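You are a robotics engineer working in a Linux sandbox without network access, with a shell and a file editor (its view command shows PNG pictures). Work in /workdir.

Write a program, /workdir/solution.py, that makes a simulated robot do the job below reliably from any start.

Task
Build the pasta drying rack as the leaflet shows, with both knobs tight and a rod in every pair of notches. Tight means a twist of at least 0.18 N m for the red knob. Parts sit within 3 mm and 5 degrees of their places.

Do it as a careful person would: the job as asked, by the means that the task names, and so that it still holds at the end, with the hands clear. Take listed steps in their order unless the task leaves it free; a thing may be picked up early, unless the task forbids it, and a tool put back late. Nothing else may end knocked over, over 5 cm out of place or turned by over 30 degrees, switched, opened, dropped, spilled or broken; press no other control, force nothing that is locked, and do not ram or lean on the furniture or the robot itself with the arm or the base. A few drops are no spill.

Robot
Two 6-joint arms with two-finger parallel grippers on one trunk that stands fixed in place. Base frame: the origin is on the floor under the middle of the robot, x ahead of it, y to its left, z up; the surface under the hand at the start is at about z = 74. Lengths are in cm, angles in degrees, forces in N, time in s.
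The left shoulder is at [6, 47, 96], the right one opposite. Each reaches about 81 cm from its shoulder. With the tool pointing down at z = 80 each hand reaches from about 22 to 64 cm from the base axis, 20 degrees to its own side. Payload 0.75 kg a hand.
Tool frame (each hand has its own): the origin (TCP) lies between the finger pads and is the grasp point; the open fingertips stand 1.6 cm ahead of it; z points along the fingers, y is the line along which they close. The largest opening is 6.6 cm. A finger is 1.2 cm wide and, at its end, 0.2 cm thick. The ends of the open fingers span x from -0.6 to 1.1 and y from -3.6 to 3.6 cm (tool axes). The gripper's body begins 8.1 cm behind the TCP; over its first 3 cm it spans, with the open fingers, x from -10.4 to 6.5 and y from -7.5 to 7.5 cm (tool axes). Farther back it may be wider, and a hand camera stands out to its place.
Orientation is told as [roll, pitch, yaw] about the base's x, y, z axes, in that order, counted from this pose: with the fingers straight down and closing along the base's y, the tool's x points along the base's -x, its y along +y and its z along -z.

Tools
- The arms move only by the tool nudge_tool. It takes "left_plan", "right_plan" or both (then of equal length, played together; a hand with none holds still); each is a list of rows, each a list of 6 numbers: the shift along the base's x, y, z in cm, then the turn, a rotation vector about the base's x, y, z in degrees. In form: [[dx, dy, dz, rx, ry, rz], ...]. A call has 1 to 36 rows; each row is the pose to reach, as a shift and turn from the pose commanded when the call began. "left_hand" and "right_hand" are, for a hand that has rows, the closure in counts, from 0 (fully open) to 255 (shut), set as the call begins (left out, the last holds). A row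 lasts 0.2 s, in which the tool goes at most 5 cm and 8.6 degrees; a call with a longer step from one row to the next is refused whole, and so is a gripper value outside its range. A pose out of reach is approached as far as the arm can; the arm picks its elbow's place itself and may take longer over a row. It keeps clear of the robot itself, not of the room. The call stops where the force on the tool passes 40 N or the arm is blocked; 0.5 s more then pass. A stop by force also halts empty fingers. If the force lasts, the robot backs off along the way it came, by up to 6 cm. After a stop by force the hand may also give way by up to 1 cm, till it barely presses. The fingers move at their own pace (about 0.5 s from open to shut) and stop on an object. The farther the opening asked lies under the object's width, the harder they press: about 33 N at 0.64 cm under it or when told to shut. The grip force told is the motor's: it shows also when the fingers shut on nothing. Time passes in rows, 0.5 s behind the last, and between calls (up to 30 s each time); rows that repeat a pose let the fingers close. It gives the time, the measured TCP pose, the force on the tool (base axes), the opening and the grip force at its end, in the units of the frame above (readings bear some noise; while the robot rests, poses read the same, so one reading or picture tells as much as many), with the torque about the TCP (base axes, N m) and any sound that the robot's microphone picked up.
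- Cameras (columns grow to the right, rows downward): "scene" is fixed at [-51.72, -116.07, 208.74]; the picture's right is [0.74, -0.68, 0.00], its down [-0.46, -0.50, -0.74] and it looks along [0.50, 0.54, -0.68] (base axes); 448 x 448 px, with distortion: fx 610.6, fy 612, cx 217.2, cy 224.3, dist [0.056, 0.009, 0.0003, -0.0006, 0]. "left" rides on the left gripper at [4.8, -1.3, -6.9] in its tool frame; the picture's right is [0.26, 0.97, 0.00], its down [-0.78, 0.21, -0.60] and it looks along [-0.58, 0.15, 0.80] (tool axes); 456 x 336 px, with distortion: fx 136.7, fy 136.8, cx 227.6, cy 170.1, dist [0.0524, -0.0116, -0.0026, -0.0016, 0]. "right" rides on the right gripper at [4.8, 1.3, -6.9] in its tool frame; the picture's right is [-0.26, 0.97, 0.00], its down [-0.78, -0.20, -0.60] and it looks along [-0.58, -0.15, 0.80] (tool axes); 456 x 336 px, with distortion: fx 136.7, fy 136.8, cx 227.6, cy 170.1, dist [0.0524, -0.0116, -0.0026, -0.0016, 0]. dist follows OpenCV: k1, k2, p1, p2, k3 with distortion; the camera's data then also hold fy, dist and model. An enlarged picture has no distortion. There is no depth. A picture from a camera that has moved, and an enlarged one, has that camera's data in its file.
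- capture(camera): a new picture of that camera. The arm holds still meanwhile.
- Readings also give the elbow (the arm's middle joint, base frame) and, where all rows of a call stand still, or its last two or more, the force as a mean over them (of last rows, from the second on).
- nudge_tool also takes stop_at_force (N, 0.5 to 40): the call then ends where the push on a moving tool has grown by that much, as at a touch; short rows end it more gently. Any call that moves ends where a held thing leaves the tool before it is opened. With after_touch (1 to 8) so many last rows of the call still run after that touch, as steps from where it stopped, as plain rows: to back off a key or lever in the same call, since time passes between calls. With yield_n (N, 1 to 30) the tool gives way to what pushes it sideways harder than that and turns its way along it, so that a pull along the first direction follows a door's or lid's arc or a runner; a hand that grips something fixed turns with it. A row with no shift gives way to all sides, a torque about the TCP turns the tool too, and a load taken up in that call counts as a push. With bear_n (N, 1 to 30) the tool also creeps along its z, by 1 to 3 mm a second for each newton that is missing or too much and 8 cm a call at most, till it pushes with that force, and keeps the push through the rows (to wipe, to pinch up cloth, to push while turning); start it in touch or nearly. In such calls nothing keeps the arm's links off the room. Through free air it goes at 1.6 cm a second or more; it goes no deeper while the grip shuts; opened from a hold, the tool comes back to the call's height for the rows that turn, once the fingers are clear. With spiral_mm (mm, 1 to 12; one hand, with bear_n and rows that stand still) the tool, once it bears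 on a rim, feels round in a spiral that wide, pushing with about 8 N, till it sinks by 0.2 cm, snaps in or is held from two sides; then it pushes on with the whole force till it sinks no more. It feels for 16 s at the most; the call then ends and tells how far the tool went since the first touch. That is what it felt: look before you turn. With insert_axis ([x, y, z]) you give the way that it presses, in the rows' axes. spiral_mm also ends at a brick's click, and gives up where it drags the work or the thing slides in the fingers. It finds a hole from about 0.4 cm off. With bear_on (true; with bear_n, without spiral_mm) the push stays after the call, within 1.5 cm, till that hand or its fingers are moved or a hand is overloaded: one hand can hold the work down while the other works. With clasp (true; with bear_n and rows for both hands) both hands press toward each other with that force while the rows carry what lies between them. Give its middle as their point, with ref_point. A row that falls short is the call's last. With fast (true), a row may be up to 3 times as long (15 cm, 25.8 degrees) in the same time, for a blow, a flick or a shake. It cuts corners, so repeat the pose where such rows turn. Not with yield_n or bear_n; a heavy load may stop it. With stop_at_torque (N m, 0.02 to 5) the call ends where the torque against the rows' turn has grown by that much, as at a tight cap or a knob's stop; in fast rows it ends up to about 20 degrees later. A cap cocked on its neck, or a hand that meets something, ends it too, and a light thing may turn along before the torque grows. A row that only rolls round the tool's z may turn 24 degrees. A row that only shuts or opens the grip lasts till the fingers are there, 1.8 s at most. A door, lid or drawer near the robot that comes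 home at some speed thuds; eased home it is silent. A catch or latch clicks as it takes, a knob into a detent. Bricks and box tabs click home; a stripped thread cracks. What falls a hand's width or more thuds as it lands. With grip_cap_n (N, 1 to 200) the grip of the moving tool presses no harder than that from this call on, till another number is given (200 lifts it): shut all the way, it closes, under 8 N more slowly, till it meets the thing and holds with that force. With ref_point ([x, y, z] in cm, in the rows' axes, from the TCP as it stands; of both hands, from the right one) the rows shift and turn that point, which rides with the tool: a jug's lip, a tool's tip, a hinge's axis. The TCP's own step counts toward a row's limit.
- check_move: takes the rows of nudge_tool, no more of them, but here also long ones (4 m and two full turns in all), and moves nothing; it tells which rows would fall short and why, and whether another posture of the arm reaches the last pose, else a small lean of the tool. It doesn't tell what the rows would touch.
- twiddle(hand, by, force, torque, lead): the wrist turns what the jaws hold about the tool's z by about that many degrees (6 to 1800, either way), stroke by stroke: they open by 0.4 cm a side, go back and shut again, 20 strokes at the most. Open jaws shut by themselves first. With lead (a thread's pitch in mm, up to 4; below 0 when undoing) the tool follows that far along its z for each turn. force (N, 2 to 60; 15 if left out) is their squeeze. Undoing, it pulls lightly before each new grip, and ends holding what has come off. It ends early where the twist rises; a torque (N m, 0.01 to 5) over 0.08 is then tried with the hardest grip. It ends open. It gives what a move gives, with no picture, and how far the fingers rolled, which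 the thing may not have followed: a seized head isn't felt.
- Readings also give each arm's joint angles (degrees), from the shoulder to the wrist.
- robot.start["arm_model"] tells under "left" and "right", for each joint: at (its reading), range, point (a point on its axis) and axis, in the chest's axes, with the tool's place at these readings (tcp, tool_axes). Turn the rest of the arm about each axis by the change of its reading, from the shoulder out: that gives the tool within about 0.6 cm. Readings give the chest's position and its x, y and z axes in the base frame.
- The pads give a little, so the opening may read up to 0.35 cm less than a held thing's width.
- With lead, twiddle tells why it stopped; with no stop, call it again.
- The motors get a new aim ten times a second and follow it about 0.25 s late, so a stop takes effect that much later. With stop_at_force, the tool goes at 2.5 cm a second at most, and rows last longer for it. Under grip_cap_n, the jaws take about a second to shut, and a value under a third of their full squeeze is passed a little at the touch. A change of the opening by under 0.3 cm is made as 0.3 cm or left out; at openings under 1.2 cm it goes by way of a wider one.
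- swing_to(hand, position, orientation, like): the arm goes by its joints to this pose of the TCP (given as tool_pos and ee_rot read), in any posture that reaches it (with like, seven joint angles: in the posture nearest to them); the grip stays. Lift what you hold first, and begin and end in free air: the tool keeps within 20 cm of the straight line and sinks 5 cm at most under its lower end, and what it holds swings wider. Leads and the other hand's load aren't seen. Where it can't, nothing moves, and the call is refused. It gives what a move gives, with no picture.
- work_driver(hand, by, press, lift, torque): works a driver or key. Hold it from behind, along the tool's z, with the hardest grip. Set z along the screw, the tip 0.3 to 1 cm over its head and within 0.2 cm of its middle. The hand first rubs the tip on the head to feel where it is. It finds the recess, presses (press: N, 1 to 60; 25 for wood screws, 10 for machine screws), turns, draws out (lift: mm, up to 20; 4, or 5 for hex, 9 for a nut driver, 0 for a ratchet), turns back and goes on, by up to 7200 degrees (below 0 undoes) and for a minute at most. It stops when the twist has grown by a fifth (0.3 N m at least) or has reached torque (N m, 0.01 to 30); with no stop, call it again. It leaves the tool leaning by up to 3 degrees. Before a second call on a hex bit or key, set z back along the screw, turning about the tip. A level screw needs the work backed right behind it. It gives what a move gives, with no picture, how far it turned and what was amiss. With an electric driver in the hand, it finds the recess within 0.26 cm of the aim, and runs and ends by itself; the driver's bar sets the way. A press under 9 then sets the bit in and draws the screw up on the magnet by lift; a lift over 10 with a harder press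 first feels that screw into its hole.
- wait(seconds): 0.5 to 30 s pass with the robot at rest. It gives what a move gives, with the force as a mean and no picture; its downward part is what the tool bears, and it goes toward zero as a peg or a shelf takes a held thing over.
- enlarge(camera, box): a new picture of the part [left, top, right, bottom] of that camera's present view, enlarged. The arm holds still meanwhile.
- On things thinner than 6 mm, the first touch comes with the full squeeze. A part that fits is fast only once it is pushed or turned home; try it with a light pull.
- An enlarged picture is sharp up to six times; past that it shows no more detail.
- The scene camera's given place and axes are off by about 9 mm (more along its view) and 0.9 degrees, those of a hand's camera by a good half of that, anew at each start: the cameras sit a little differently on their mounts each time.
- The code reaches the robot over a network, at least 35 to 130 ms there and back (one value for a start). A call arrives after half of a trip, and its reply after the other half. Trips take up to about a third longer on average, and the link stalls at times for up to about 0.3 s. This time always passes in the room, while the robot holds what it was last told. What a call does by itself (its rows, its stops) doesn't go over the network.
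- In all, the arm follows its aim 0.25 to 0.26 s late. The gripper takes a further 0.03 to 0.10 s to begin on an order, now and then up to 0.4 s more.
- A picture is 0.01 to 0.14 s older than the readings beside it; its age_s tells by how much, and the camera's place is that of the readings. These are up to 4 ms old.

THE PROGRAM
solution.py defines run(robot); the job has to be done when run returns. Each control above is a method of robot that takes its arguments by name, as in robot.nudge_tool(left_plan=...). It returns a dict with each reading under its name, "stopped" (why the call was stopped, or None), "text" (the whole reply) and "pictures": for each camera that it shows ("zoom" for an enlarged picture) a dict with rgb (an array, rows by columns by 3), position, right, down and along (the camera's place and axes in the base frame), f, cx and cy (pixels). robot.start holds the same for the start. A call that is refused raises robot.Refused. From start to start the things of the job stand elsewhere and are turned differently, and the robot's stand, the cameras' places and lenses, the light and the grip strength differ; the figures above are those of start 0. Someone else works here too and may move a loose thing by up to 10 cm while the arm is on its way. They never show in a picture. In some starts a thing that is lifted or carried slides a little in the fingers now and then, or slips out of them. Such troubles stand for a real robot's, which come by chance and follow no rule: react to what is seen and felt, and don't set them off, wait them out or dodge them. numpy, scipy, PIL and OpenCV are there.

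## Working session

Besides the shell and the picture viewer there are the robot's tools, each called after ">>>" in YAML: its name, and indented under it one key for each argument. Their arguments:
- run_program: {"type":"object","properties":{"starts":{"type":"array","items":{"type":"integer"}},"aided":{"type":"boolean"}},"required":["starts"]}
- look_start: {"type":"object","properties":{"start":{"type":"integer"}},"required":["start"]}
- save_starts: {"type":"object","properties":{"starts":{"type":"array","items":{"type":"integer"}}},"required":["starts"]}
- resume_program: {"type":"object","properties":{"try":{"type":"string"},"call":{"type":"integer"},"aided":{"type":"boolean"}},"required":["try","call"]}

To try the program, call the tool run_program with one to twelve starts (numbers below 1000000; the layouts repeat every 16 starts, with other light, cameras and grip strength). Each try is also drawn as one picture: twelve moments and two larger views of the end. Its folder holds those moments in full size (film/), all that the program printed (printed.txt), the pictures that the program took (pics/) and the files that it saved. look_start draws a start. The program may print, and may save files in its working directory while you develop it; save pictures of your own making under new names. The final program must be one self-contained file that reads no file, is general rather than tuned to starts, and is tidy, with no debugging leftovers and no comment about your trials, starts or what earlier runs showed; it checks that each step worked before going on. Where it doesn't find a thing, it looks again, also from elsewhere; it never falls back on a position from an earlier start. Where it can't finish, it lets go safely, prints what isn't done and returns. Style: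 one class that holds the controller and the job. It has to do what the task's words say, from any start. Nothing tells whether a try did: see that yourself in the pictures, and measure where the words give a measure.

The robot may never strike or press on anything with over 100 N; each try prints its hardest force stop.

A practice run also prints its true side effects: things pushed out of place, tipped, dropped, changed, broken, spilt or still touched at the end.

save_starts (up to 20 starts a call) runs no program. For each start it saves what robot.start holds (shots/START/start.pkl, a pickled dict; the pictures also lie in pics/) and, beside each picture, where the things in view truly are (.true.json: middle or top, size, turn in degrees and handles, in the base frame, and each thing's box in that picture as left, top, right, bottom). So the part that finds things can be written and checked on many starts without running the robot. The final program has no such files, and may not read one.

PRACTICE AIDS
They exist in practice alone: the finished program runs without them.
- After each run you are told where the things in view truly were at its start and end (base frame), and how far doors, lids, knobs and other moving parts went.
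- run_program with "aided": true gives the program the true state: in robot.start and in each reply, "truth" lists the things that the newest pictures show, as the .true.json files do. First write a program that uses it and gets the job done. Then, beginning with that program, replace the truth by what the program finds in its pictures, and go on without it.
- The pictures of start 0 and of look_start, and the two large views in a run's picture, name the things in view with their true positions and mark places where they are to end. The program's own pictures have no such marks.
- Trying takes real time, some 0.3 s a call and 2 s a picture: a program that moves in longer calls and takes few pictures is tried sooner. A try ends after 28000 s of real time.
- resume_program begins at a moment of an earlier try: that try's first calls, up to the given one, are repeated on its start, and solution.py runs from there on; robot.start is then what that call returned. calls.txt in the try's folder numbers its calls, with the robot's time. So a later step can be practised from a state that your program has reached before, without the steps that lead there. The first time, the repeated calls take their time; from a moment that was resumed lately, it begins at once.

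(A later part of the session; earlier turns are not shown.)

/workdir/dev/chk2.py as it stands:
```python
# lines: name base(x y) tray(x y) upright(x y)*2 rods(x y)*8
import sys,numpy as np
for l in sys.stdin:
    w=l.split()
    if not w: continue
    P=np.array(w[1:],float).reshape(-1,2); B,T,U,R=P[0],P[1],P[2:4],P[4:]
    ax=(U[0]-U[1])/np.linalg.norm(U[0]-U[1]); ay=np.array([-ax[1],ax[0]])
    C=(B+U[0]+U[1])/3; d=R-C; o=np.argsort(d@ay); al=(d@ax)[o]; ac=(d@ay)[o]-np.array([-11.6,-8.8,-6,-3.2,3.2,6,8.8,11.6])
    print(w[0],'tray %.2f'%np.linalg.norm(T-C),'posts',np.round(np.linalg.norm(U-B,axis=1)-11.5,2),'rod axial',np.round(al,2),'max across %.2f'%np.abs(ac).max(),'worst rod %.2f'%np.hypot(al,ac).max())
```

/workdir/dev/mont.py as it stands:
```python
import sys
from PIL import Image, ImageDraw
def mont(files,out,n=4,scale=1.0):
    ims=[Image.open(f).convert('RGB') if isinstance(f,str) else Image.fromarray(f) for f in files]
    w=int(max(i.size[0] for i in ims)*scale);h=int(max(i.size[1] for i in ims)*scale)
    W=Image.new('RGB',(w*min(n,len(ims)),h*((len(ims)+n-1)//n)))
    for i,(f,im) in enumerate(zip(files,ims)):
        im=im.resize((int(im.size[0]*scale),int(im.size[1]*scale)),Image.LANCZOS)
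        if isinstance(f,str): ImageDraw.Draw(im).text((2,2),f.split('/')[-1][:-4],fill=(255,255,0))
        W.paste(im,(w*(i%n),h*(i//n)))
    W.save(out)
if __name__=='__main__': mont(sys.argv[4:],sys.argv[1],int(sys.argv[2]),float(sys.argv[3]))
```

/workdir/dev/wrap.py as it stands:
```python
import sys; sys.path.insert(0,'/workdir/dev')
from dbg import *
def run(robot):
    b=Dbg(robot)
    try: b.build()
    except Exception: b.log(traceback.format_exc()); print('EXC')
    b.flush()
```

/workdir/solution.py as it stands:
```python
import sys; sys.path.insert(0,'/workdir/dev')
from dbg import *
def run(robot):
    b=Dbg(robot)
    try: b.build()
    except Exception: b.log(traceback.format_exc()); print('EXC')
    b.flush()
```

```bash
cd /workdir
cmp solution.py dev/wrap.py && echo "solution.py is the dev wrapper"
python3 dev/chk2.py <<'E'
85 44.0 -20.1 44.2 -20.2 40.8 -9.0 47.2 -31.1 49.8 -18.4 47.0 -19.1 55.1 -16.9 32.8 -23.2 52.4 -17.6 35.5 -22.4 38.2 -21.7 40.9 -20.9
87 48.7 -28.0 48.8 -28.1 49.7 -39.4 47.6 -16.5 54.7 -27.3 42.7 -28.6 37.2 -29.2 60.3 -26.9 40.0 -28.8 57.5 -27.1 45.5 -28.2 51.9 -27.7
200 50.9 -57.4 50.7 -57.4 48.6 -68.6 53.1 -46.1 47.8 -56.7 42.3 -55.6 56.8 -58.6 59.5 -59.2 62.2 -59.6 39.6 -55.0 54.0 -58.1 45.0 -56.2
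201 43.6 -23.2 43.8 -23.3 41.1 -11.9 46.1 -34.4 37.7 -24.5 46.8 -22.5 52.1 -21.1 35.1 -25.1 54.9 -20.5 32.3 -25.8 49.5 -21.7 40.4 -23.8
202 48.0 -29.0 48.2 -29.1 46.6 -17.6 49.4 -40.4 42.0 -29.7 54.0 -28.3 36.5 -30.3 59.5 -27.5 56.8 -28.0 39.3 -30.1 51.1 -28.6 44.8 -29.4
203 47.5 -31.7 47.6 -31.9 46.9 -43.2 48.1 -20.3 50.7 -32.0 44.3 -31.6 59.1 -32.4 35.9 -31.0 56.3 -32.2 38.8 -31.2 53.5 -32.2 41.5 -31.4
204 38.0 -25.7 38.0 -25.9 33.7 -36.4 42.3 -15.1 46.1 -29.1 29.9 -22.5 41.0 -26.9 35.0 -24.6 48.8 -30.2 27.3 -21.4 32.5 -23.5 43.5 -28.1
205 49.6 -34.0 49.8 -34.1 48.2 -22.6 51.1 -45.5 46.4 -34.4 52.8 -33.4 58.4 -32.9 38.1 -35.3 61.2 -32.5 40.9 -35.0 43.6 -34.7 55.5 -33.1
206 44.9 -16.4 44.7 -16.4 38.7 -6.8 51.2 -26.1 42.3 -18.2 50.0 -13.2 37.4 -21.1 35.2 -22.7 54.6 -10.1 52.3 -11.5 39.9 -19.8 47.5 -14.7
207 43.2 -15.0 43.0 -15.0 50.7 -23.7 35.6 -6.4 40.8 -17.2 47.7 -11.1 36.4 -20.7 49.8 -9.3 52.0 -7.5 34.4 -22.6 45.5 -12.8 38.6 -18.9
208 43.5 -21.8 43.7 -21.9 41.4 -10.5 45.6 -33.1 40.4 -22.4 49.4 -20.7 52.1 -20.2 54.9 -19.7 32.1 -23.9 34.9 -23.4 37.6 -22.9 46.7 -21.2
213 43.8 -18.9 44.0 -19.0 47.0 -29.9 40.7 -7.8 49.6 -17.3 46.9 -18.1 55.0 -15.8 32.7 -22.1 52.3 -16.5 35.4 -21.4 38.1 -20.6 40.7 -19.9
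E
for s in 87 201 202 204 208; do echo == $s; grep -B3 -E 'SETBACK.*not where it was' runs/057_start$s/log.txt | grep -E 'AGAIN|REALIGN|OK|BAD' | sed 's/  */ /g' | cut -c1-120; done
```

```text
solution.py is the dev wrapper
85 tray 0.24 posts [ 0.05 -0.04] rod axial [-0.05  0.03 -0.01  0.09  0.06  0.04  0.12  0.11] max across 0.06 worst rod 0.12
87 tray 0.19 posts [-0.06  0.05] rod axial [ 0.18  0.04  0.09 -0.06  0.03 -0.11 -0.06  0.  ] max across 0.09 worst rod 0.19
200 tray 0.17 posts [-0.07  0.01] rod axial [-0.11 -0.05  0.01 -0.05  0.1   0.05  0.1  -0.03] max across 0.09 worst rod 0.14
201 tray 0.24 posts [ 0.07 -0.02] rod axial [ 0.15  0.17  0.15 -0.04  0.08 -0.02 -0.04 -0.12] max across 0.08 worst rod 0.18
202 tray 0.22 posts [-0.01 -0.01] rod axial [ 0.09 -0.08 -0.04  0.02 -0.01  0.04 -0.03  0.11] max across 0.07 worst rod 0.11
203 tray 0.19 posts [ 0.02 -0.08] rod axial [-0.13 -0.08 -0.02  0.03  0.1   0.15  0.01  0.06] max across 0.08 worst rod 0.15
204 tray 0.17 posts [ 0.03 -0.06] rod axial [-0.01  0.03 -0.01  0.07 -0.04  0.14  0.09  0.1 ] max across 0.09 worst rod 0.14
205 tray 0.18 posts [-0.01  0.1 ] rod axial [0.07 0.02 0.19 0.23 0.04 0.1  0.14 0.19] max across 0.07 worst rod 0.23
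206 tray 0.24 posts [-0.07  0.07] rod axial [ 0.06  0.14 -0.04  0.06 -0.05 -0.09  0.18  0.03] max across 0.10 worst rod 0.19
207 tray 0.17 posts [-0.01 -0.02] rod axial [-0.06 -0.18 -0.09  0.08 -0.15  0.02  0.04  0.13] max across 0.03 worst rod 0.18
208 tray 0.22 posts [-0.01 -0.01] rod axial [-0.02  0.    0.    0.01 -0.02 -0.   -0.    0.02] max across 0.06 worst rod 0.06
213 tray 0.21 posts [-0.04  0.02] rod axial [0.06 0.12 0.1  0.13 0.1  0.07 0.05 0.11] max across 0.10 worst rod 0.17
== 87
[221 302s] v 68 bearer 1 BAD q=0.00/0.01 n=159 d [-0. -0. 0. 0. 0. -0.01]
[221 302s] AGAIN 68 bearer 1 0.00
== 201
[57 71s] v 22 base 1 OK q=0.86/0.53 n=146 d [ 0.32 -0.01 0.02 -0.06 0.19 0.02]
[57 71s] REALIGNED base 1 [-0.26 -5.97 0.03]
[57 71s] AGAIN 22 base 1 0.68
== 202
[26 37s] v 11 upright 1 OK q=0.86/0.51 n=170 d [-0.04 0. -1.25 -0. 0.01 0. ]
[26 37s] REALIGNED upright 1 [-5.4 0.16 -0.01]
[26 37s] AGAIN 11 upright 1 0.68
== 204
[206 246s] AGAIN 64 bearer 2 0.51
[235 292s] AGAIN 77 bearer 2 0.51
[587 803s] v 170 rod 3 BAD q=0.08/0.02 n=146 d [-0.02 0.03 0. 0.03 -0. 0. ]
[587 803s] AGAIN 170 rod 3 0.05
== 208
[76 94s] v 29 bearer 1 OK q=0.73/0.50 n=68 d [-0.24 -0.01 0.16 -0.1 -0.53 -0.06]
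[76 94s] REALIGNED bearer 1 [0.93 8.8 0.06]
[76 94s] AGAIN 29 bearer 1 0.55
[100 128s] AGAIN 40 bearer 1 0.47
[126 170s] AGAIN 52 bearer 1 0.43
```

```bash
cd /workdir; python3 dev/mont.py /tmp/m1.png 3 0.9 runs/057_start204/v064.jpg runs/057_start204/v077.jpg runs/057_start208/v029.jpg runs/057_start208/v040.jpg runs/057_start208/v052.jpg runs/057_start208/v065.jpg; for s in 204 208; do grep -E 'AGAIN.*bearer|v +(40|52|64|65|77) bearer' runs/057_start$s/log.txt | sed 's/  */ /g' | cut -c1-110; done; cat runs/057_start*/log.txt | grep AGAIN | awk '{print $5,$7}' | sort -k2n | awk '$2<0.57 {printf "%s:%s ", $1,$2}'
```

```text
[182 218s] AGAIN 58 bearer 1 0.65
[184 219s] AGAIN 59 bearer 1 0.66
[206 246s] v 64 bearer 2 OK q=0.60/0.47 n=121 d [ 0.04 -0.1 -0.15 -0.01 0.08 -0.41]
[206 246s] AGAIN 64 bearer 2 0.51
[232 285s] v 65 bearer 2 OK q=0.72/0.50 n=69 d [-0.18 0.01 0.02 0.03 0.04 -0.79]
[235 292s] v 77 bearer 2 OK q=0.60/0.47 n=124 d [-0.01 -0.15 -0.07 -0.03 0.01 -0.29]
[235 292s] AGAIN 77 bearer 2 0.51
[263 337s] AGAIN 90 bearer 2 0.51
[265 342s] AGAIN 91 bearer 2 0.52
[76 94s] AGAIN 29 bearer 1 0.55
[100 128s] v 40 bearer 1 OK q=0.73/0.24 n=69 d [ 0.01 -0.08 -0.11 0. 0.26 0.11]
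[100 128s] AGAIN 40 bearer 1 0.47
[124 165s] AGAIN 51 bearer 1 0.50
[126 170s] v 52 bearer 1 OK q=0.68/0.25 n=55 d [-0.01 0.01 -0.05 -0. 0.07 -0.01]
[126 170s] AGAIN 52 bearer 1 0.43
[150 209s] AGAIN 63 bearer 1 0.63
[152 210s] v 64 bearer 1 OK q=0.86/0.51 n=79 d [-0.02 -0.01 -0.06 -0.04 -0.08 -0.04]
[152 210s] AGAIN 64 bearer 1 0.64
[157 216s] v 65 bearer 1 OK q=0.85/0.60 n=76 d [-0.02 0.06 -0.03 0.09 -0.3 -0.36]
[166 233s] AGAIN 68 bearer 2 0.58
[168 235s] AGAIN 69 bearer 2 0.55
[259 362s] AGAIN 90 bearer 2 0.68
[261 364s] AGAIN 91 bearer 2 0.64
[282 389s] AGAIN 96 bearer 1 0.68
[284 390s] AGAIN 97 bearer 1 0.64
[320 442s] AGAIN 111 bearer 1 0.65
[322 443s] AGAIN 112 bearer 1 0.64
bearer:0.00 rod:0.05 bearer:0.43 bearer:0.45 bearer:0.47 bearer:0.47 bearer:0.50 bearer:0.51 bearer:0.51 bearer:0.51 bearer:0.52 bearer:0.53 knob:0.54 bearer:0.55 bearer:0.55 knob:0.55 bearer:0.56 knob:0.56 knob:0.56 knob:0.56 knob:0.56 
```

View /tmp/m1.png

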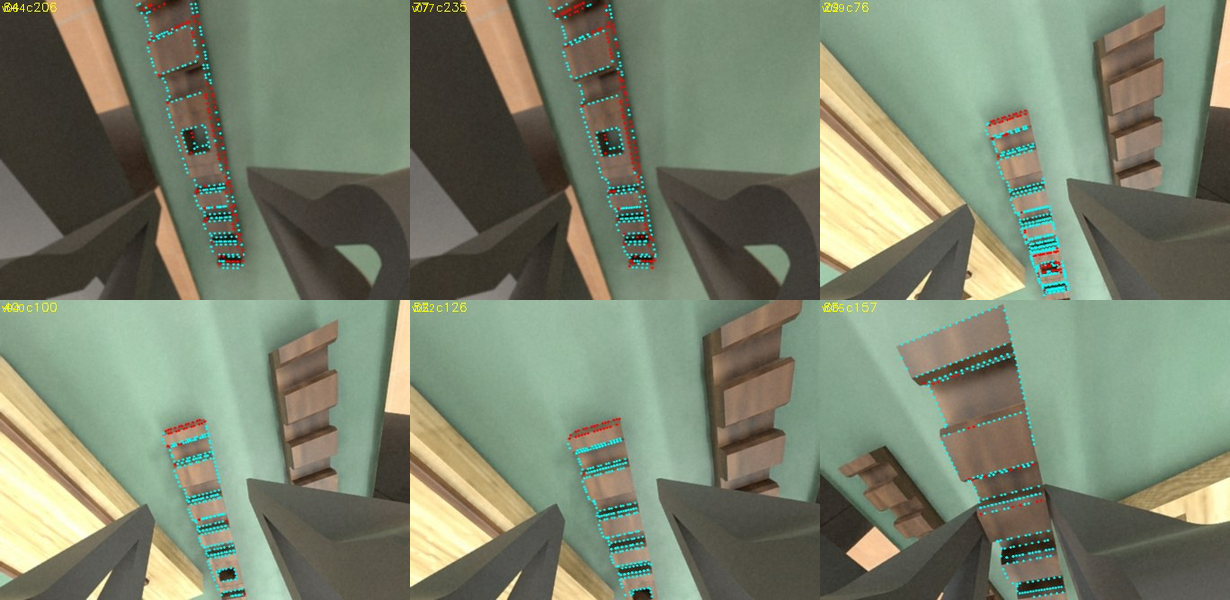

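```bash
cd /workdir; ls; wc -l rack.py solution.py; cmp rack.py dev/rack_056.py && echo same; ls runs | tail -15; grep -n "def find_again" -A75 rack.py
```

```text
__pycache__
dev
pics
rack.py
runs
shots
solution.py
src
start0
tab.py
  2043 rack.py
     7 solution.py
  2050 total
same
056_start87
056_start88
056_start89
057_start200
057_start201
057_start202
057_start203
057_start204
057_start205
057_start206
057_start207
057_start208
057_start213
057_start85
057_start87
1322:    def find_again(self, view, part):
1323-        """Measures a part that is about to be gripped; someone may have moved it. Setbacks make a poorer fit do."""
1324-        expected = self.middle(part)
1325-        seen = self.track(view, part, (0.1, 0.1, 0.03 if part.kind == "rod" else 0.002), (0.03, 0.03, 0.5))
1326-        if part.kind != "knob":
1327-            seen = self.realign(view, part) or seen and self.rating(part, [view]) > min(0.52, 0.56 - 0.04 * self.stalls)
1328-        if not seen or np.linalg.norm(self.middle(part) - expected) > 4:
1329-            self.mislay(part, "is not where it was")
1330-        self.keep_above_table(part)
1331-
1332-    def close_on(self, arm, part, index):
1333-        """Goes to a part, finds it anew and shuts the fingers on it by one of its grasps."""
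1334-        grasps = self.grasps[part.kind]
1335-        goal = self.grip_poses(part.kind, self.where(part))[index]
1336-        self.travel(arm, self.postures(arm, [goal[None] @ shift(z=-APPROACH), goal[None]])[0][0, 0], grasps.opening[index])
1337-        for back in (APPROACH, 2.5 + (grasps.width[index] > 1.5)):
1338-            self.settle(arm, goal @ shift(z=-back), tolerance=(0.3, 0.3, 0.8), degrees=2, tries=2)
1339-            self.find_again(self.photograph(arm), part)
1340-            goal = self.grip_poses(part.kind, self.where(part))[index]
1341-        if self.glide(arm, goal, 0.4, stop_at_force=TOUCH) and gap(goal, self.where(arm))[2] < 0.55:
1342-            self.settle(arm, goal, tolerance=(0.3, 0.3, 0.15), degrees=2, tries=1)
1343-        if np.linalg.norm(gap(self.where(arm), goal)[:3]) < 0.8:
1344-            self.set_fingers(arm, 0)
1345-        if not -0.5 < arm.opening - grasps.width[index] < 0.35:
1346-            self.set_fingers(arm, grasps.opening[index])
1347-            self.glide(arm, goal @ shift(z=-APPROACH))
1348-            self.mislay(part, "could not be gripped")
1349-
1350-    def mislay(self, part, reason):
1351-        """Gives up on a part's pose; a part in a hand is measured there instead."""
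1352-        if part.parent not in self.arms:
1353-            part.lost, part.fallen = True, bool(part.fallen or self.middle(part)[2] > TABLE_Z + 3)
1354-        raise RuntimeError(f"{part.name} {reason}")
1355-
1356-    def take_up(self, arm, part, index):
1357-        """Notes that a part now rides in a hand, centred between the fingers."""
1358-        hold, nominal = self.relation(arm, part)[0], self.grasps[part.kind].poses[index]
1359-        miss = to_twist(invert(nominal) @ hold) * (1, 0, 1, 0, 1, 0)
1360-        self.put(part, arm, invert(nominal @ to_pose(miss)), (0.25, 0.06, 0.25), ASKEW[part.kind])
1361-        arm.load, arm.grasp, arm.stance, part.fallen = part, index, self.stance(part.kind, invert(nominal)), False
1362-
1363-    def stance(self, kind, pose):
1364-        """The middle and the long axis of a part at a pose."""
1365-        shape = self.shapes[kind]
1366-        return carry(pose, (shape.low + shape.high)[None] / 2)[0], pose[:3, 0 if kind in ("base", "tray", "bearer") else 2]
1367-
1368-    def holds_well(self, arm):
1369-        """Whether the load still sits in the fingers about as it was to be gripped."""
1370-        (middle, axis), (distance, degrees) = self.stance(arm.load.kind, arm.load.pose), SLID[arm.load.kind]
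1371-        return np.linalg.norm(middle - arm.stance[0]) < distance and abs(axis @ arm.stance[1]) > np.cos(np.radians(degrees))
1372-
1373-    def look_at_load(self, arm, view):
1374-        """Measures the load in the fingers, where it may have slid a little. Tells whether it showed."""
1375-        degrees = np.multiply(ASKEW[arm.load.kind], (0.1, 0.23, 0.08))
1376-        return self.track(view, arm.load, (0.05, 0.006, 0.05), degrees, self.where(arm))
1377-
1378-    def in_hand(self, arm):
1379-        """Measures the load in the fingers, however it may have slid, and returns the picture."""
1380-        part, view = arm.load, self.photograph(arm)
1381-        seen, pose = self.look_at_load(arm, view), part.pose
1382-        if not seen:
1383-            x, pitch = np.mgrid[-1.5:2:1.5, -60:61:10].reshape(2, -1)
1384-            guesses = shift(x, 0, 0.8) @ spin("y", pitch) @ shift(z=-0.8) @ pose
1385-            seen = self.recognise(part, guesses, [view], *SLIPPED[part.kind], arm)
1386-        if not seen:
1387-            self.put(part, arm, pose, *SLIPPED[part.kind])
1388-        if not (self.realign(view, part) or seen):
1389-            raise RuntimeError(f"{part.name} does not show in the {arm.name} hand")
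1390-        return view
1391-
1392-    def pick(self, arm, part, index):
1393-        if arm.load:
1394-            self.lay_aside(arm, self.where(self.base))
1395-        self.withdraw(self.other(arm))
1396-        self.close_on(arm, part, index)
1397-        self.take_up(arm, part, index)
```

```bash
cd /workdir; cat dev/lg.sh; ls runs/057_start200 | head -30; cat dev/wrap.py | head -60
```

```text
#!/bin/bash
# lg.sh run_start [from-regex] [to-regex]: compact log
sed -n "/${2:-DUMP}/,/${3:-ZZZZ}/p" /workdir/runs/$1/log.txt | grep -v 'out of sight' | sed 's/  */ /g; s/ q \[[^]]*\]//; s/\[ /[/g; s/ \]/]/g' | cut -c1-${W:-150}
calls.txt
f00.pkl
f01.pkl
f02.pkl
f03.pkl
f04.pkl
f05.pkl
f06.pkl
f07.pkl
f08.pkl
f09.pkl
f10.pkl
f11.pkl
f12.pkl
f13.pkl
f14.pkl
f15.pkl
film
film.png
log.txt
pics
printed.txt
set230.pkl
set281.pkl
set302.pkl
set324.pkl
set351.pkl
solution.py
stock.pkl
stock256.pkl
import sys; sys.path.insert(0,'/workdir/dev')
from dbg import *
def run(robot):
    b=Dbg(robot)
    try: b.build()
    except Exception: b.log(traceback.format_exc()); print('EXC')
    b.flush()
```

```bash
cd /workdir; cat runs/057_start200/printed.txt | tail -20; grep -n "SETBACK\|setback\|not to sit\|does not show\|not in sight" runs/057_start200/log.txt | cut -c1-200; wc -l runs/057_start200/log.txt; cat src/k_job.py
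```

```text
230 bearer 1 seems not to sit
281 bearer 1 does not show in the right hand
302 the base is not in sight
324 the base is not in sight
The rack is built.
538:[230 274s] SETBACK RuntimeError('bearer 1 seems not to sit') ['assemble', 'fill']
659:[281 334s] SETBACK RuntimeError('bearer 1 does not show in the right hand') ['assemble', 'fill', 'fit_part', '<genexpr>', 'insert', 'lower_into', 'engaged', 'in_hand']
672:[302 366s] SETBACK RuntimeError('the base is not in sight') ['recover', 'find_base']
687:[324 390s] SETBACK RuntimeError('the base is not in sight') ['recover', 'find_base']
752:[351 424s] SETBACK RuntimeError('there is no room to lay bearer 1 aside') ['<lambda>', 'lay_aside']
1776 runs/057_start200/log.txt
    # ------------------------------------------------------------------ fitting the parts

    def target(self, seat):
        """Where a seat truly is, by the measured poses of the parts that it rests on."""
        poses = [self.where(on.part) @ invert(on.pose) @ seat.pose for on in seat.on]
        if len(poses) == 1:
            return poses[0]
        a, b = (poses[0] @ shift(z=SOCKET_X))[:3, 3], (poses[1] @ shift(z=-SOCKET_X))[:3, 3]
        pose = advance(poses[0], np.r_[(a + b) / 2 - poses[0][:3, 3], np.cross(poses[0][:3, 2], (a - b) / np.linalg.norm(a - b))])
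        return pose @ shift(z=(invert(pose) @ self.where(self.base) @ seat.pose)[2, 3] / 2)

    def misfit(self, seat):
        """How far a seat's part is from its place. A raised edge of the tray counts more: it rides on a rail."""
        marks = np.array(MARKS[seat.kind])
        misses = carry(self.where(seat.part), marks) - carry(self.target(seat), marks)
        return max(np.linalg.norm(misses, axis=1).max(), 3 * misses[:, 2].max() * (seat.kind == "tray"))

    def look_at_rack(self, view):
        """Measures the rack's frame in a picture. Tells for each of its parts whether it showed."""
        moves = [(self.base, (0.04, 0.04, 0.003), (0.03, 0.03, 0.15), None)]
        for seat in self.seats[:5]:
            if seat.part:
                moves.append((seat.part, 0.005, (0.1, 0.1, 0.3) if seat.kind == "upright" else 0.05, self.where(seat.part)))
        return {move[0].name: seen for move, seen in zip(moves, self.follow(view, moves))}

    def look_at_part(self, view, part):
        """Measures a part in its seat. Tells whether it showed there."""
        return self.track(view, part, *SEATED[part.kind], self.where(part))

    def look_at_seat(self, seat):
        """Measures the held part and what it is to rest on, in one picture."""
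        seen = self.look_at_rack(self.in_hand(self.right))
        if True not in seen.values() or all(seen[on.part.name] is False for on in seat.on):
            raise RuntimeError(f"{seat.on[0].part.name} is not where it was")
        if not self.holds_well(self.right):
            raise RuntimeError(f"{self.right.load.name} has slid in the fingers")

    def hover(self, seat, height, offset=(0, 0, 0)):
        """The tool's pose with the held part some height over its seat."""
        return shift(*seat.aim_off + (0, 0, height)) @ self.target(seat) @ invert(self.right.load.pose) @ shift(*offset)

    def height(self, seat):
        """How high the held part is over its seat."""
        return gap(self.hover(seat, 0), self.where(self.right))[2]

    def push(self, arm, point, force):
        """Presses down with a force at a point of the tool, then eases off."""
        aim = arm.aim
        lead = self.give(arm, arm.joints, point, (0, 0, -force))
        if force and self.play(arm, [aim + lead * share for share in (0.33, 0.67, 1, 1)]):
            self.play(arm, [aim])

    def line_up(self, seat):
        """Brings the held part to where it almost touches its seat. Returns its leading point, in the tool's frame."""
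        arm, way = self.right, FITTING[seat.kind]
        tip = carry(arm.load.pose, np.array([way.tip]))[0]
        self.settle(arm, self.hover(seat, way.clear + 0.8), tip, (0.15, 0.15, 0.3), way.degrees, 2)
        self.look_at_seat(seat)
        self.settle(arm, self.hover(seat, way.entry + 0.35), tip, (way.play, way.play, 0.22), way.degrees, 5)
        return tip

    def engaged(self, seat):
        """Whether a tenon that sticks is in its hole, so that drawing it out would lift the other part along."""
        self.in_hand(self.right)
        miss = gap(self.target(seat), self.where(self.right.load))
        return miss[2] < FITTING[seat.kind].entry - 0.6 and np.linalg.norm(miss[3:5]) < np.radians(4)

    def lower_into(self, seat):
        """Lowers the held part into its seat. Tells whether it went in."""
        arm, way, tip = self.right, FITTING[seat.kind], self.line_up(seat)
        tenon = way.entry > 1.5
        for height in [way.entry - 0.7] * tenon + [way.last]:
            self.glide(arm, self.hover(seat, height), 0.25, free=False)
            if self.height(seat) > height + 0.3 and not way.force:
                self.glide(arm, self.hover(seat, height - 0.15), 0.25, free=False)
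            hindered = self.height(seat) > height + 0.4
            if hindered:
                self.push(arm, tip, way.force / 2)
            if hindered and not (self.engaged(seat) if tenon and height < 0 else self.height(seat) < height + 0.4):
                return False
        if way.force:
            self.push(arm, tip, way.force)
            if self.height(seat) > way.last + 0.4:
                self.push(arm, tip, 1.8 * way.force)
        else:
            self.settle(arm, self.hover(seat, way.last), tip, (0.09, 0.09, 0.4), 1, 3)
        return True

    def start_thread(self, seat):
        """Sets the held knob on its stud and turns it a little. Tells whether a light pull lifts the bearer along."""
        arm, knob, bearer = self.right, self.right.load, seat.on[0].part
        self.line_up(seat)
        self.raise_by(arm, 0.3 - self.height(seat), 0.15, free=False)
        self.roll(arm, np.degrees(arm.aim[5]) + 69, 23)
        rolled = turn("z", gap(self.where(knob), self.target(seat))[5])
        self.reframe(knob, rolled)
        for _ in range(3):
            if self.height(seat) < STUD + 0.35:
                self.glide(arm, self.hover(seat, STUD + 0.6), 0.3)
        view = self.photograph(arm)
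        self.look_at_load(arm, view)
        known, lying, fits = self.cov.copy(), bearer.pose, []
        lift = self.where(bearer)[:3, :3].T @ gap(self.hover(seat, CAUGHT), self.where(arm))[:3]
        self.loosen(bearer, (0.1, 0.1, 0.15), 1)
        for bearer.pose in (lying @ shift(*lift), lying):
            fits += filter(None, [self.sight(view, bearer)])
        self.cov, fit = known, max(fits, key=lambda each: each.quality + each.weakest, default=None)
        if fit and (invert(fit.pose) @ self.relation(knob, arm.camera)[0])[2, 3] > BEARER_TOP + STUD + 0.1:
            self.reframe(knob, invert(rolled))
            return False
        self.glide(arm, self.hover(seat, CAUGHT - 0.15), 0.3, free=False)
        self.push(arm, (0, 0, 0), FITTING["knob"].force)
        return True

    def insert(self, seat, beyond):
        """One try at getting the held part into its seat, aimed so much farther from the camera. Tells whether it went in."""
        arm, way = self.right, FITTING[seat.kind]
        away = (self.target(seat) - self.where(arm.camera))[:3, 3] * (1, 1, 0)
        seat.aim_off = beyond * away / np.linalg.norm(away)
        views = [self.hover(seat, way.clear + 1.2, np.multiply(way.view, (1, side, 1))) for side in (1, -1)]
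        self.glide(arm, min(views, key=lambda pose: np.linalg.norm(pose[:3, 3] - SHOULDER["right"])))
        self.look_at_seat(seat)
        if self.start_thread(seat) if seat.kind == "knob" else self.lower_into(seat):
            return True
        self.raise_by(arm, way.clear + 1.2 - self.height(seat))
        return False

    def slip_in(self, seat):
        """Sets the tray down on the corner next to the fingers, draws that corner up against the rails, and lays the tray flat."""
        arm, tray = self.right, self.right.load
        sides = np.sign(invert(tray.pose)[:2, 3])
        corner = shift(*sides * (9, 5))

        def held(short, height, tilt=1):
            lean = spin("x", -3.5 * tilt * sides[1]) @ spin("y", 2 * tilt * sides[0])
            return self.target(seat) @ corner @ shift(*-sides * short, height) @ lean @ invert(tray.pose @ corner)

        self.glide(arm, held((0.7, 3), 2))
        self.look_at_seat(seat)
        self.settle(arm, held(0.7, 0.9), (tray.pose @ corner)[:3, 3], (0.15, 0.15, 0.25))
        self.glide(arm, held(0.7, 0), 0.25, free=False)
        lead = self.give(arm, arm.joints, FINGERTIP, self.target(seat)[:3, :2] @ sides * 1.3)
        lead = gap(self.where(arm), self.forward(arm.name, arm.joints + arm.bias + lead))
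        for goal in (held(-0.25, -0.08), held(-0.25, -0.15, 0)):
            self.glide(arm, advance(goal, lead), 0.12, free=False)
        self.glide(arm, self.where(arm), free=False)
        self.loosen(self.base, (0.3, 0.3, 0), (0, 0, 1))

    def fit_part(self, seat):
        """Puts the part in the right hand into its seat."""
        arm, part = self.right, self.right.load
        slack = 0.9 if seat.kind == "tray" else 0.2  # a fingertip may come to rest on a rail
        cost, joints, symmetry = self.placings(arm, seat.kind, self.target(seat), invert(part.pose)[None], self.obstacles(), slack)
        if not np.isfinite(cost[0]):
            raise RuntimeError(f"{part.name} can't be fitted as it is held")
        self.reframe(part, invert(symmetry[0]))
        self.withdraw(self.left)
        self.travel(arm, joints[0])
        if seat.kind == "tray":
            self.slip_in(seat)
        elif not any(self.insert(seat, beyond) for beyond in BEYOND.get(seat.kind, np.zeros(4))):
            raise RuntimeError(f"{part.name} does not go in")
        support = seat.on[0].part
        self.put(part, support, invert(self.where(support)) @ self.target(seat) @ shift(z=CAUGHT * (seat.kind == "knob")), 0.02, 0.05)
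        seat.part, part.seat, arm.load = part, seat, None

    def regrip(self, seat, degrees):
        """Winds the open hand round a knob to an angle and grips it again. Returns how high the knob stands over its bearer."""
        arm, knob = self.right, seat.part
        self.set_fingers(arm, 4.0)
        self.roll(arm, degrees, 23)
        view = self.photograph(arm)
        self.look_at_rack(view)
        if not self.look_at_part(view, knob) or np.linalg.norm(gap(self.target(seat), self.where(knob))[:2]) > 0.35:
            raise RuntimeError(f"{knob.name} is not on its stud")
        self.reframe(knob, turn("z", gap(self.where(knob), self.where(arm) @ TOOL_DOWN)[5]))
        self.settle(arm, self.where(knob) @ shift(z=1.95) @ TOOL_DOWN, (0, 0, 1), (0.1, 0.1, 0.25), 1.2, 3)
        self.set_fingers(arm, 0)
        return gap(self.target(seat), self.where(knob))[2]

    def wring(self, twist):
        """Turns a gripped knob on slowly, by so little that it stays between slipping fingers. Tells whether the twist came."""
        return not self.roll(self.right, np.degrees(self.right.aim[5]) + 34, 4, stop_at_torque=twist)

    def tighten(self, seat):
        """Screws a knob down stroke by stroke, wrings it until the wrist has felt it tight, and turns its bearer square again."""
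        arm, bearer, down, wrings = self.right, seat.on[0], False, []
        if arm.gripping:
            self.roll(arm, STROKE, 23, stop_at_torque=0.12)
        else:
            joints = self.placings(arm, "knob", self.target(seat), self.grasps["knob"].poses[:1], self.obstacles(seat.part))[1]
            self.travel(arm, joints[0], 4.0)
        for _ in range(30):
            height = self.regrip(seat, 37 * len(wrings) % 280 - STROKE)  # how well the fingers hold varies round the knob
            if sum(wrings) >= (2 if len(wrings) < 8 else 1):
                skew = np.degrees(gap(self.where(self.base) @ bearer.pose, self.where(bearer.part))[5])
                self.roll(arm, np.degrees(arm.aim[5]) + np.clip(skew, -4, 0), 4)
                return
            if down and height < 0.25:
                felt = self.wring(max(TWIST_AIM - 0.01 * len(wrings), TWIST_ENOUGH))
                down = felt or any(wrings) or arm.twist > 0.08 or arm.opening < 2.7
                wrings += [felt] * bool(down)
            else:
                down = not self.roll(arm, STROKE, 23 if height > 0.15 else 12, stop_at_torque=0.12) or height < 0.08
        raise RuntimeError(f"{seat.part.name} does not get tight")

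    def fill(self, seat):
        """Fetches the handiest part of a seat's kind, fits it, lets go and sees that it sits."""
        def effort(part):
            self.level(part)
            if part.parent in self.arms or self.middle(part)[2] > TABLE_Z + 3:
                return -1 - (part.parent in self.arms)
            return min(self.pickings(arm, part.kind, self.where(part), self.obstacles(part)).min() for arm in self.arms)

        if not seat.part:
            loose = [part for part in self.parts if part.kind == seat.kind and not part.seat and not part.lost]
            if not loose:
                raise RuntimeError(f"no loose {seat.kind} is in sight")
            part = min(loose, key=effort)
            self.fetch(part, self.wanted(seat, self.target(seat), self.obstacles(part)), self.where(self.base))
            self.fit_part(seat)
        if seat.kind == "knob":
            self.tighten(seat)
        seat.done = True
        if self.right.gripping:
            self.release(self.right)
            view = self.look_over(self.middle(seat.part), 11) if seat.kind == "tray" else self.photograph(self.right)
            self.loosen(seat.part, *SEATED[seat.kind], self.where(seat.part))
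            self.look_at_rack(view)
            if self.look_at_part(view, seat.part) is False or self.misfit(seat) > MISFIT:
                raise RuntimeError(f"{seat.part.name} seems not to sit")

    def inspect(self):
        """Looks the rack over from above, and empties the seats whose parts are gone or don't sit."""
        filled = [seat for seat in self.seats if seat.part]
        top = self.where(self.base) @ shift(z=BASE_TOP + (POST_LENGTH + 2) * (len(filled) > 1))
        looks = []
        for x, yaw in ((SOCKET_X - 2, 60), (2 - SOCKET_X, -60)):
            view = self.look_over((top @ shift(x))[:3, 3], 10, yaw)
            looks.append(self.look_at_rack(view))
            looks[-1].update({seat.part.name: self.look_at_part(view, seat.part) for seat in filled if seat.kind in ("knob", "rod")})
        if not any(True in look.values() for look in looks):
            raise RuntimeError("the rack is not where it was")
        for seat in filled[::-1]:
            part, seen = seat.part, [look[seat.part.name] for look in looks]
            gone = False in seen and True not in seen
            fast = seat.kind == "knob" and seat.done or any(on is seat for other in self.seats if other.part for on in other.on)
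            leeway = {"knob": STUD, "rod": 0.2, "tray": 1.0 * (len(filled) > 1)}.get(seat.kind, 0)  # for what is hard to see
            if not fast and (gone or self.misfit(seat) > MISFIT + leeway):
                self.attach(part, None)
                seat.part, seat.done, part.seat, part.lost, part.fallen = None, False, None, gone, gone

    # ------------------------------------------------------------------ the job

    def lay_loads_aside(self):
        for arm in self.arms:
            if arm.load:
                self.attempt(lambda: self.lay_aside(arm, self.where(self.base)))

    def recover(self):
        """After a setback: frees the hands, and looks anew for the base, the loose parts and those in their seats."""
        for arm in self.arms:
            if arm.gripping and not arm.load:
                self.release(arm)
        for arm in self.arms:
            self.withdraw(arm)
        views = self.survey(offset=(0, 0, 4, -3)[self.stalls % 4])
        if self.table is not None:
            self.find_base(views)
        if any(seat.part for seat in self.seats):
            self.inspect()
        self.take_stock(views)
        for part in self.parts:
            if part.fallen and not part.lost and part.parent is None and part.kind in TUMBLED:
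                self.identify(part, part.spot, [self.look_over(self.middle(part), 7)])
        if self.stalls > 1:
            self.lay_loads_aside()

    def assemble(self):
        """Does what is left of the leaflet's steps, and checks the whole."""
        if not self.seats[1].part or self.stalls > 1 and self.site_cost(self.where(self.base)) == np.inf:
            self.prepare_site()
        for seat in self.seats:
            if not seat.done:
                self.fill(seat)
        self.inspect()
        if not all(seat.done for seat in self.seats):
            raise RuntimeError("a part has left its seat")

    def attempt(self, *steps):
        """Runs steps until one meets a setback of whatever kind. Tells whether all went through."""
        try:
            for step in steps:
                step()
            return True
        except Exception as setback:
            print(f"Setback: {setback}")
            return False

    def clear_hands(self):
        self.lay_loads_aside()
        for arm in self.arms:
            if arm.gripping and not arm.load:
                self.attempt(lambda: self.release(arm))
        for arm in self.arms:
            self.attempt(lambda: self.withdraw(arm))

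    def carry_on(self, steps):
        """Runs steps, and after each setback recovers and assembles on, for as long as the rack keeps growing."""
        furthest = 0
        while self.stalls < 8 and not self.attempt(*steps):
            done, steps = sum(seat.done for seat in self.seats), [self.recover, self.assemble]
            self.stalls, furthest = 1 + self.stalls * (done <= furthest), max(done, furthest)
        self.clear_hands()

    def build(self):
        for arm in self.arms:
            self.anchor(arm)
        self.attempt(lambda: self.take_stock(self.survey()))
        self.carry_on([self.recover] * any(part.lost for part in self.parts) + [self.assemble])
        missing = [seat.kind for seat in self.seats if not seat.done]
        print(f"Not done: {', '.join(missing)}" if missing else "The rack is built.")


def run(robot):
    RackBuilder(robot).build()
```

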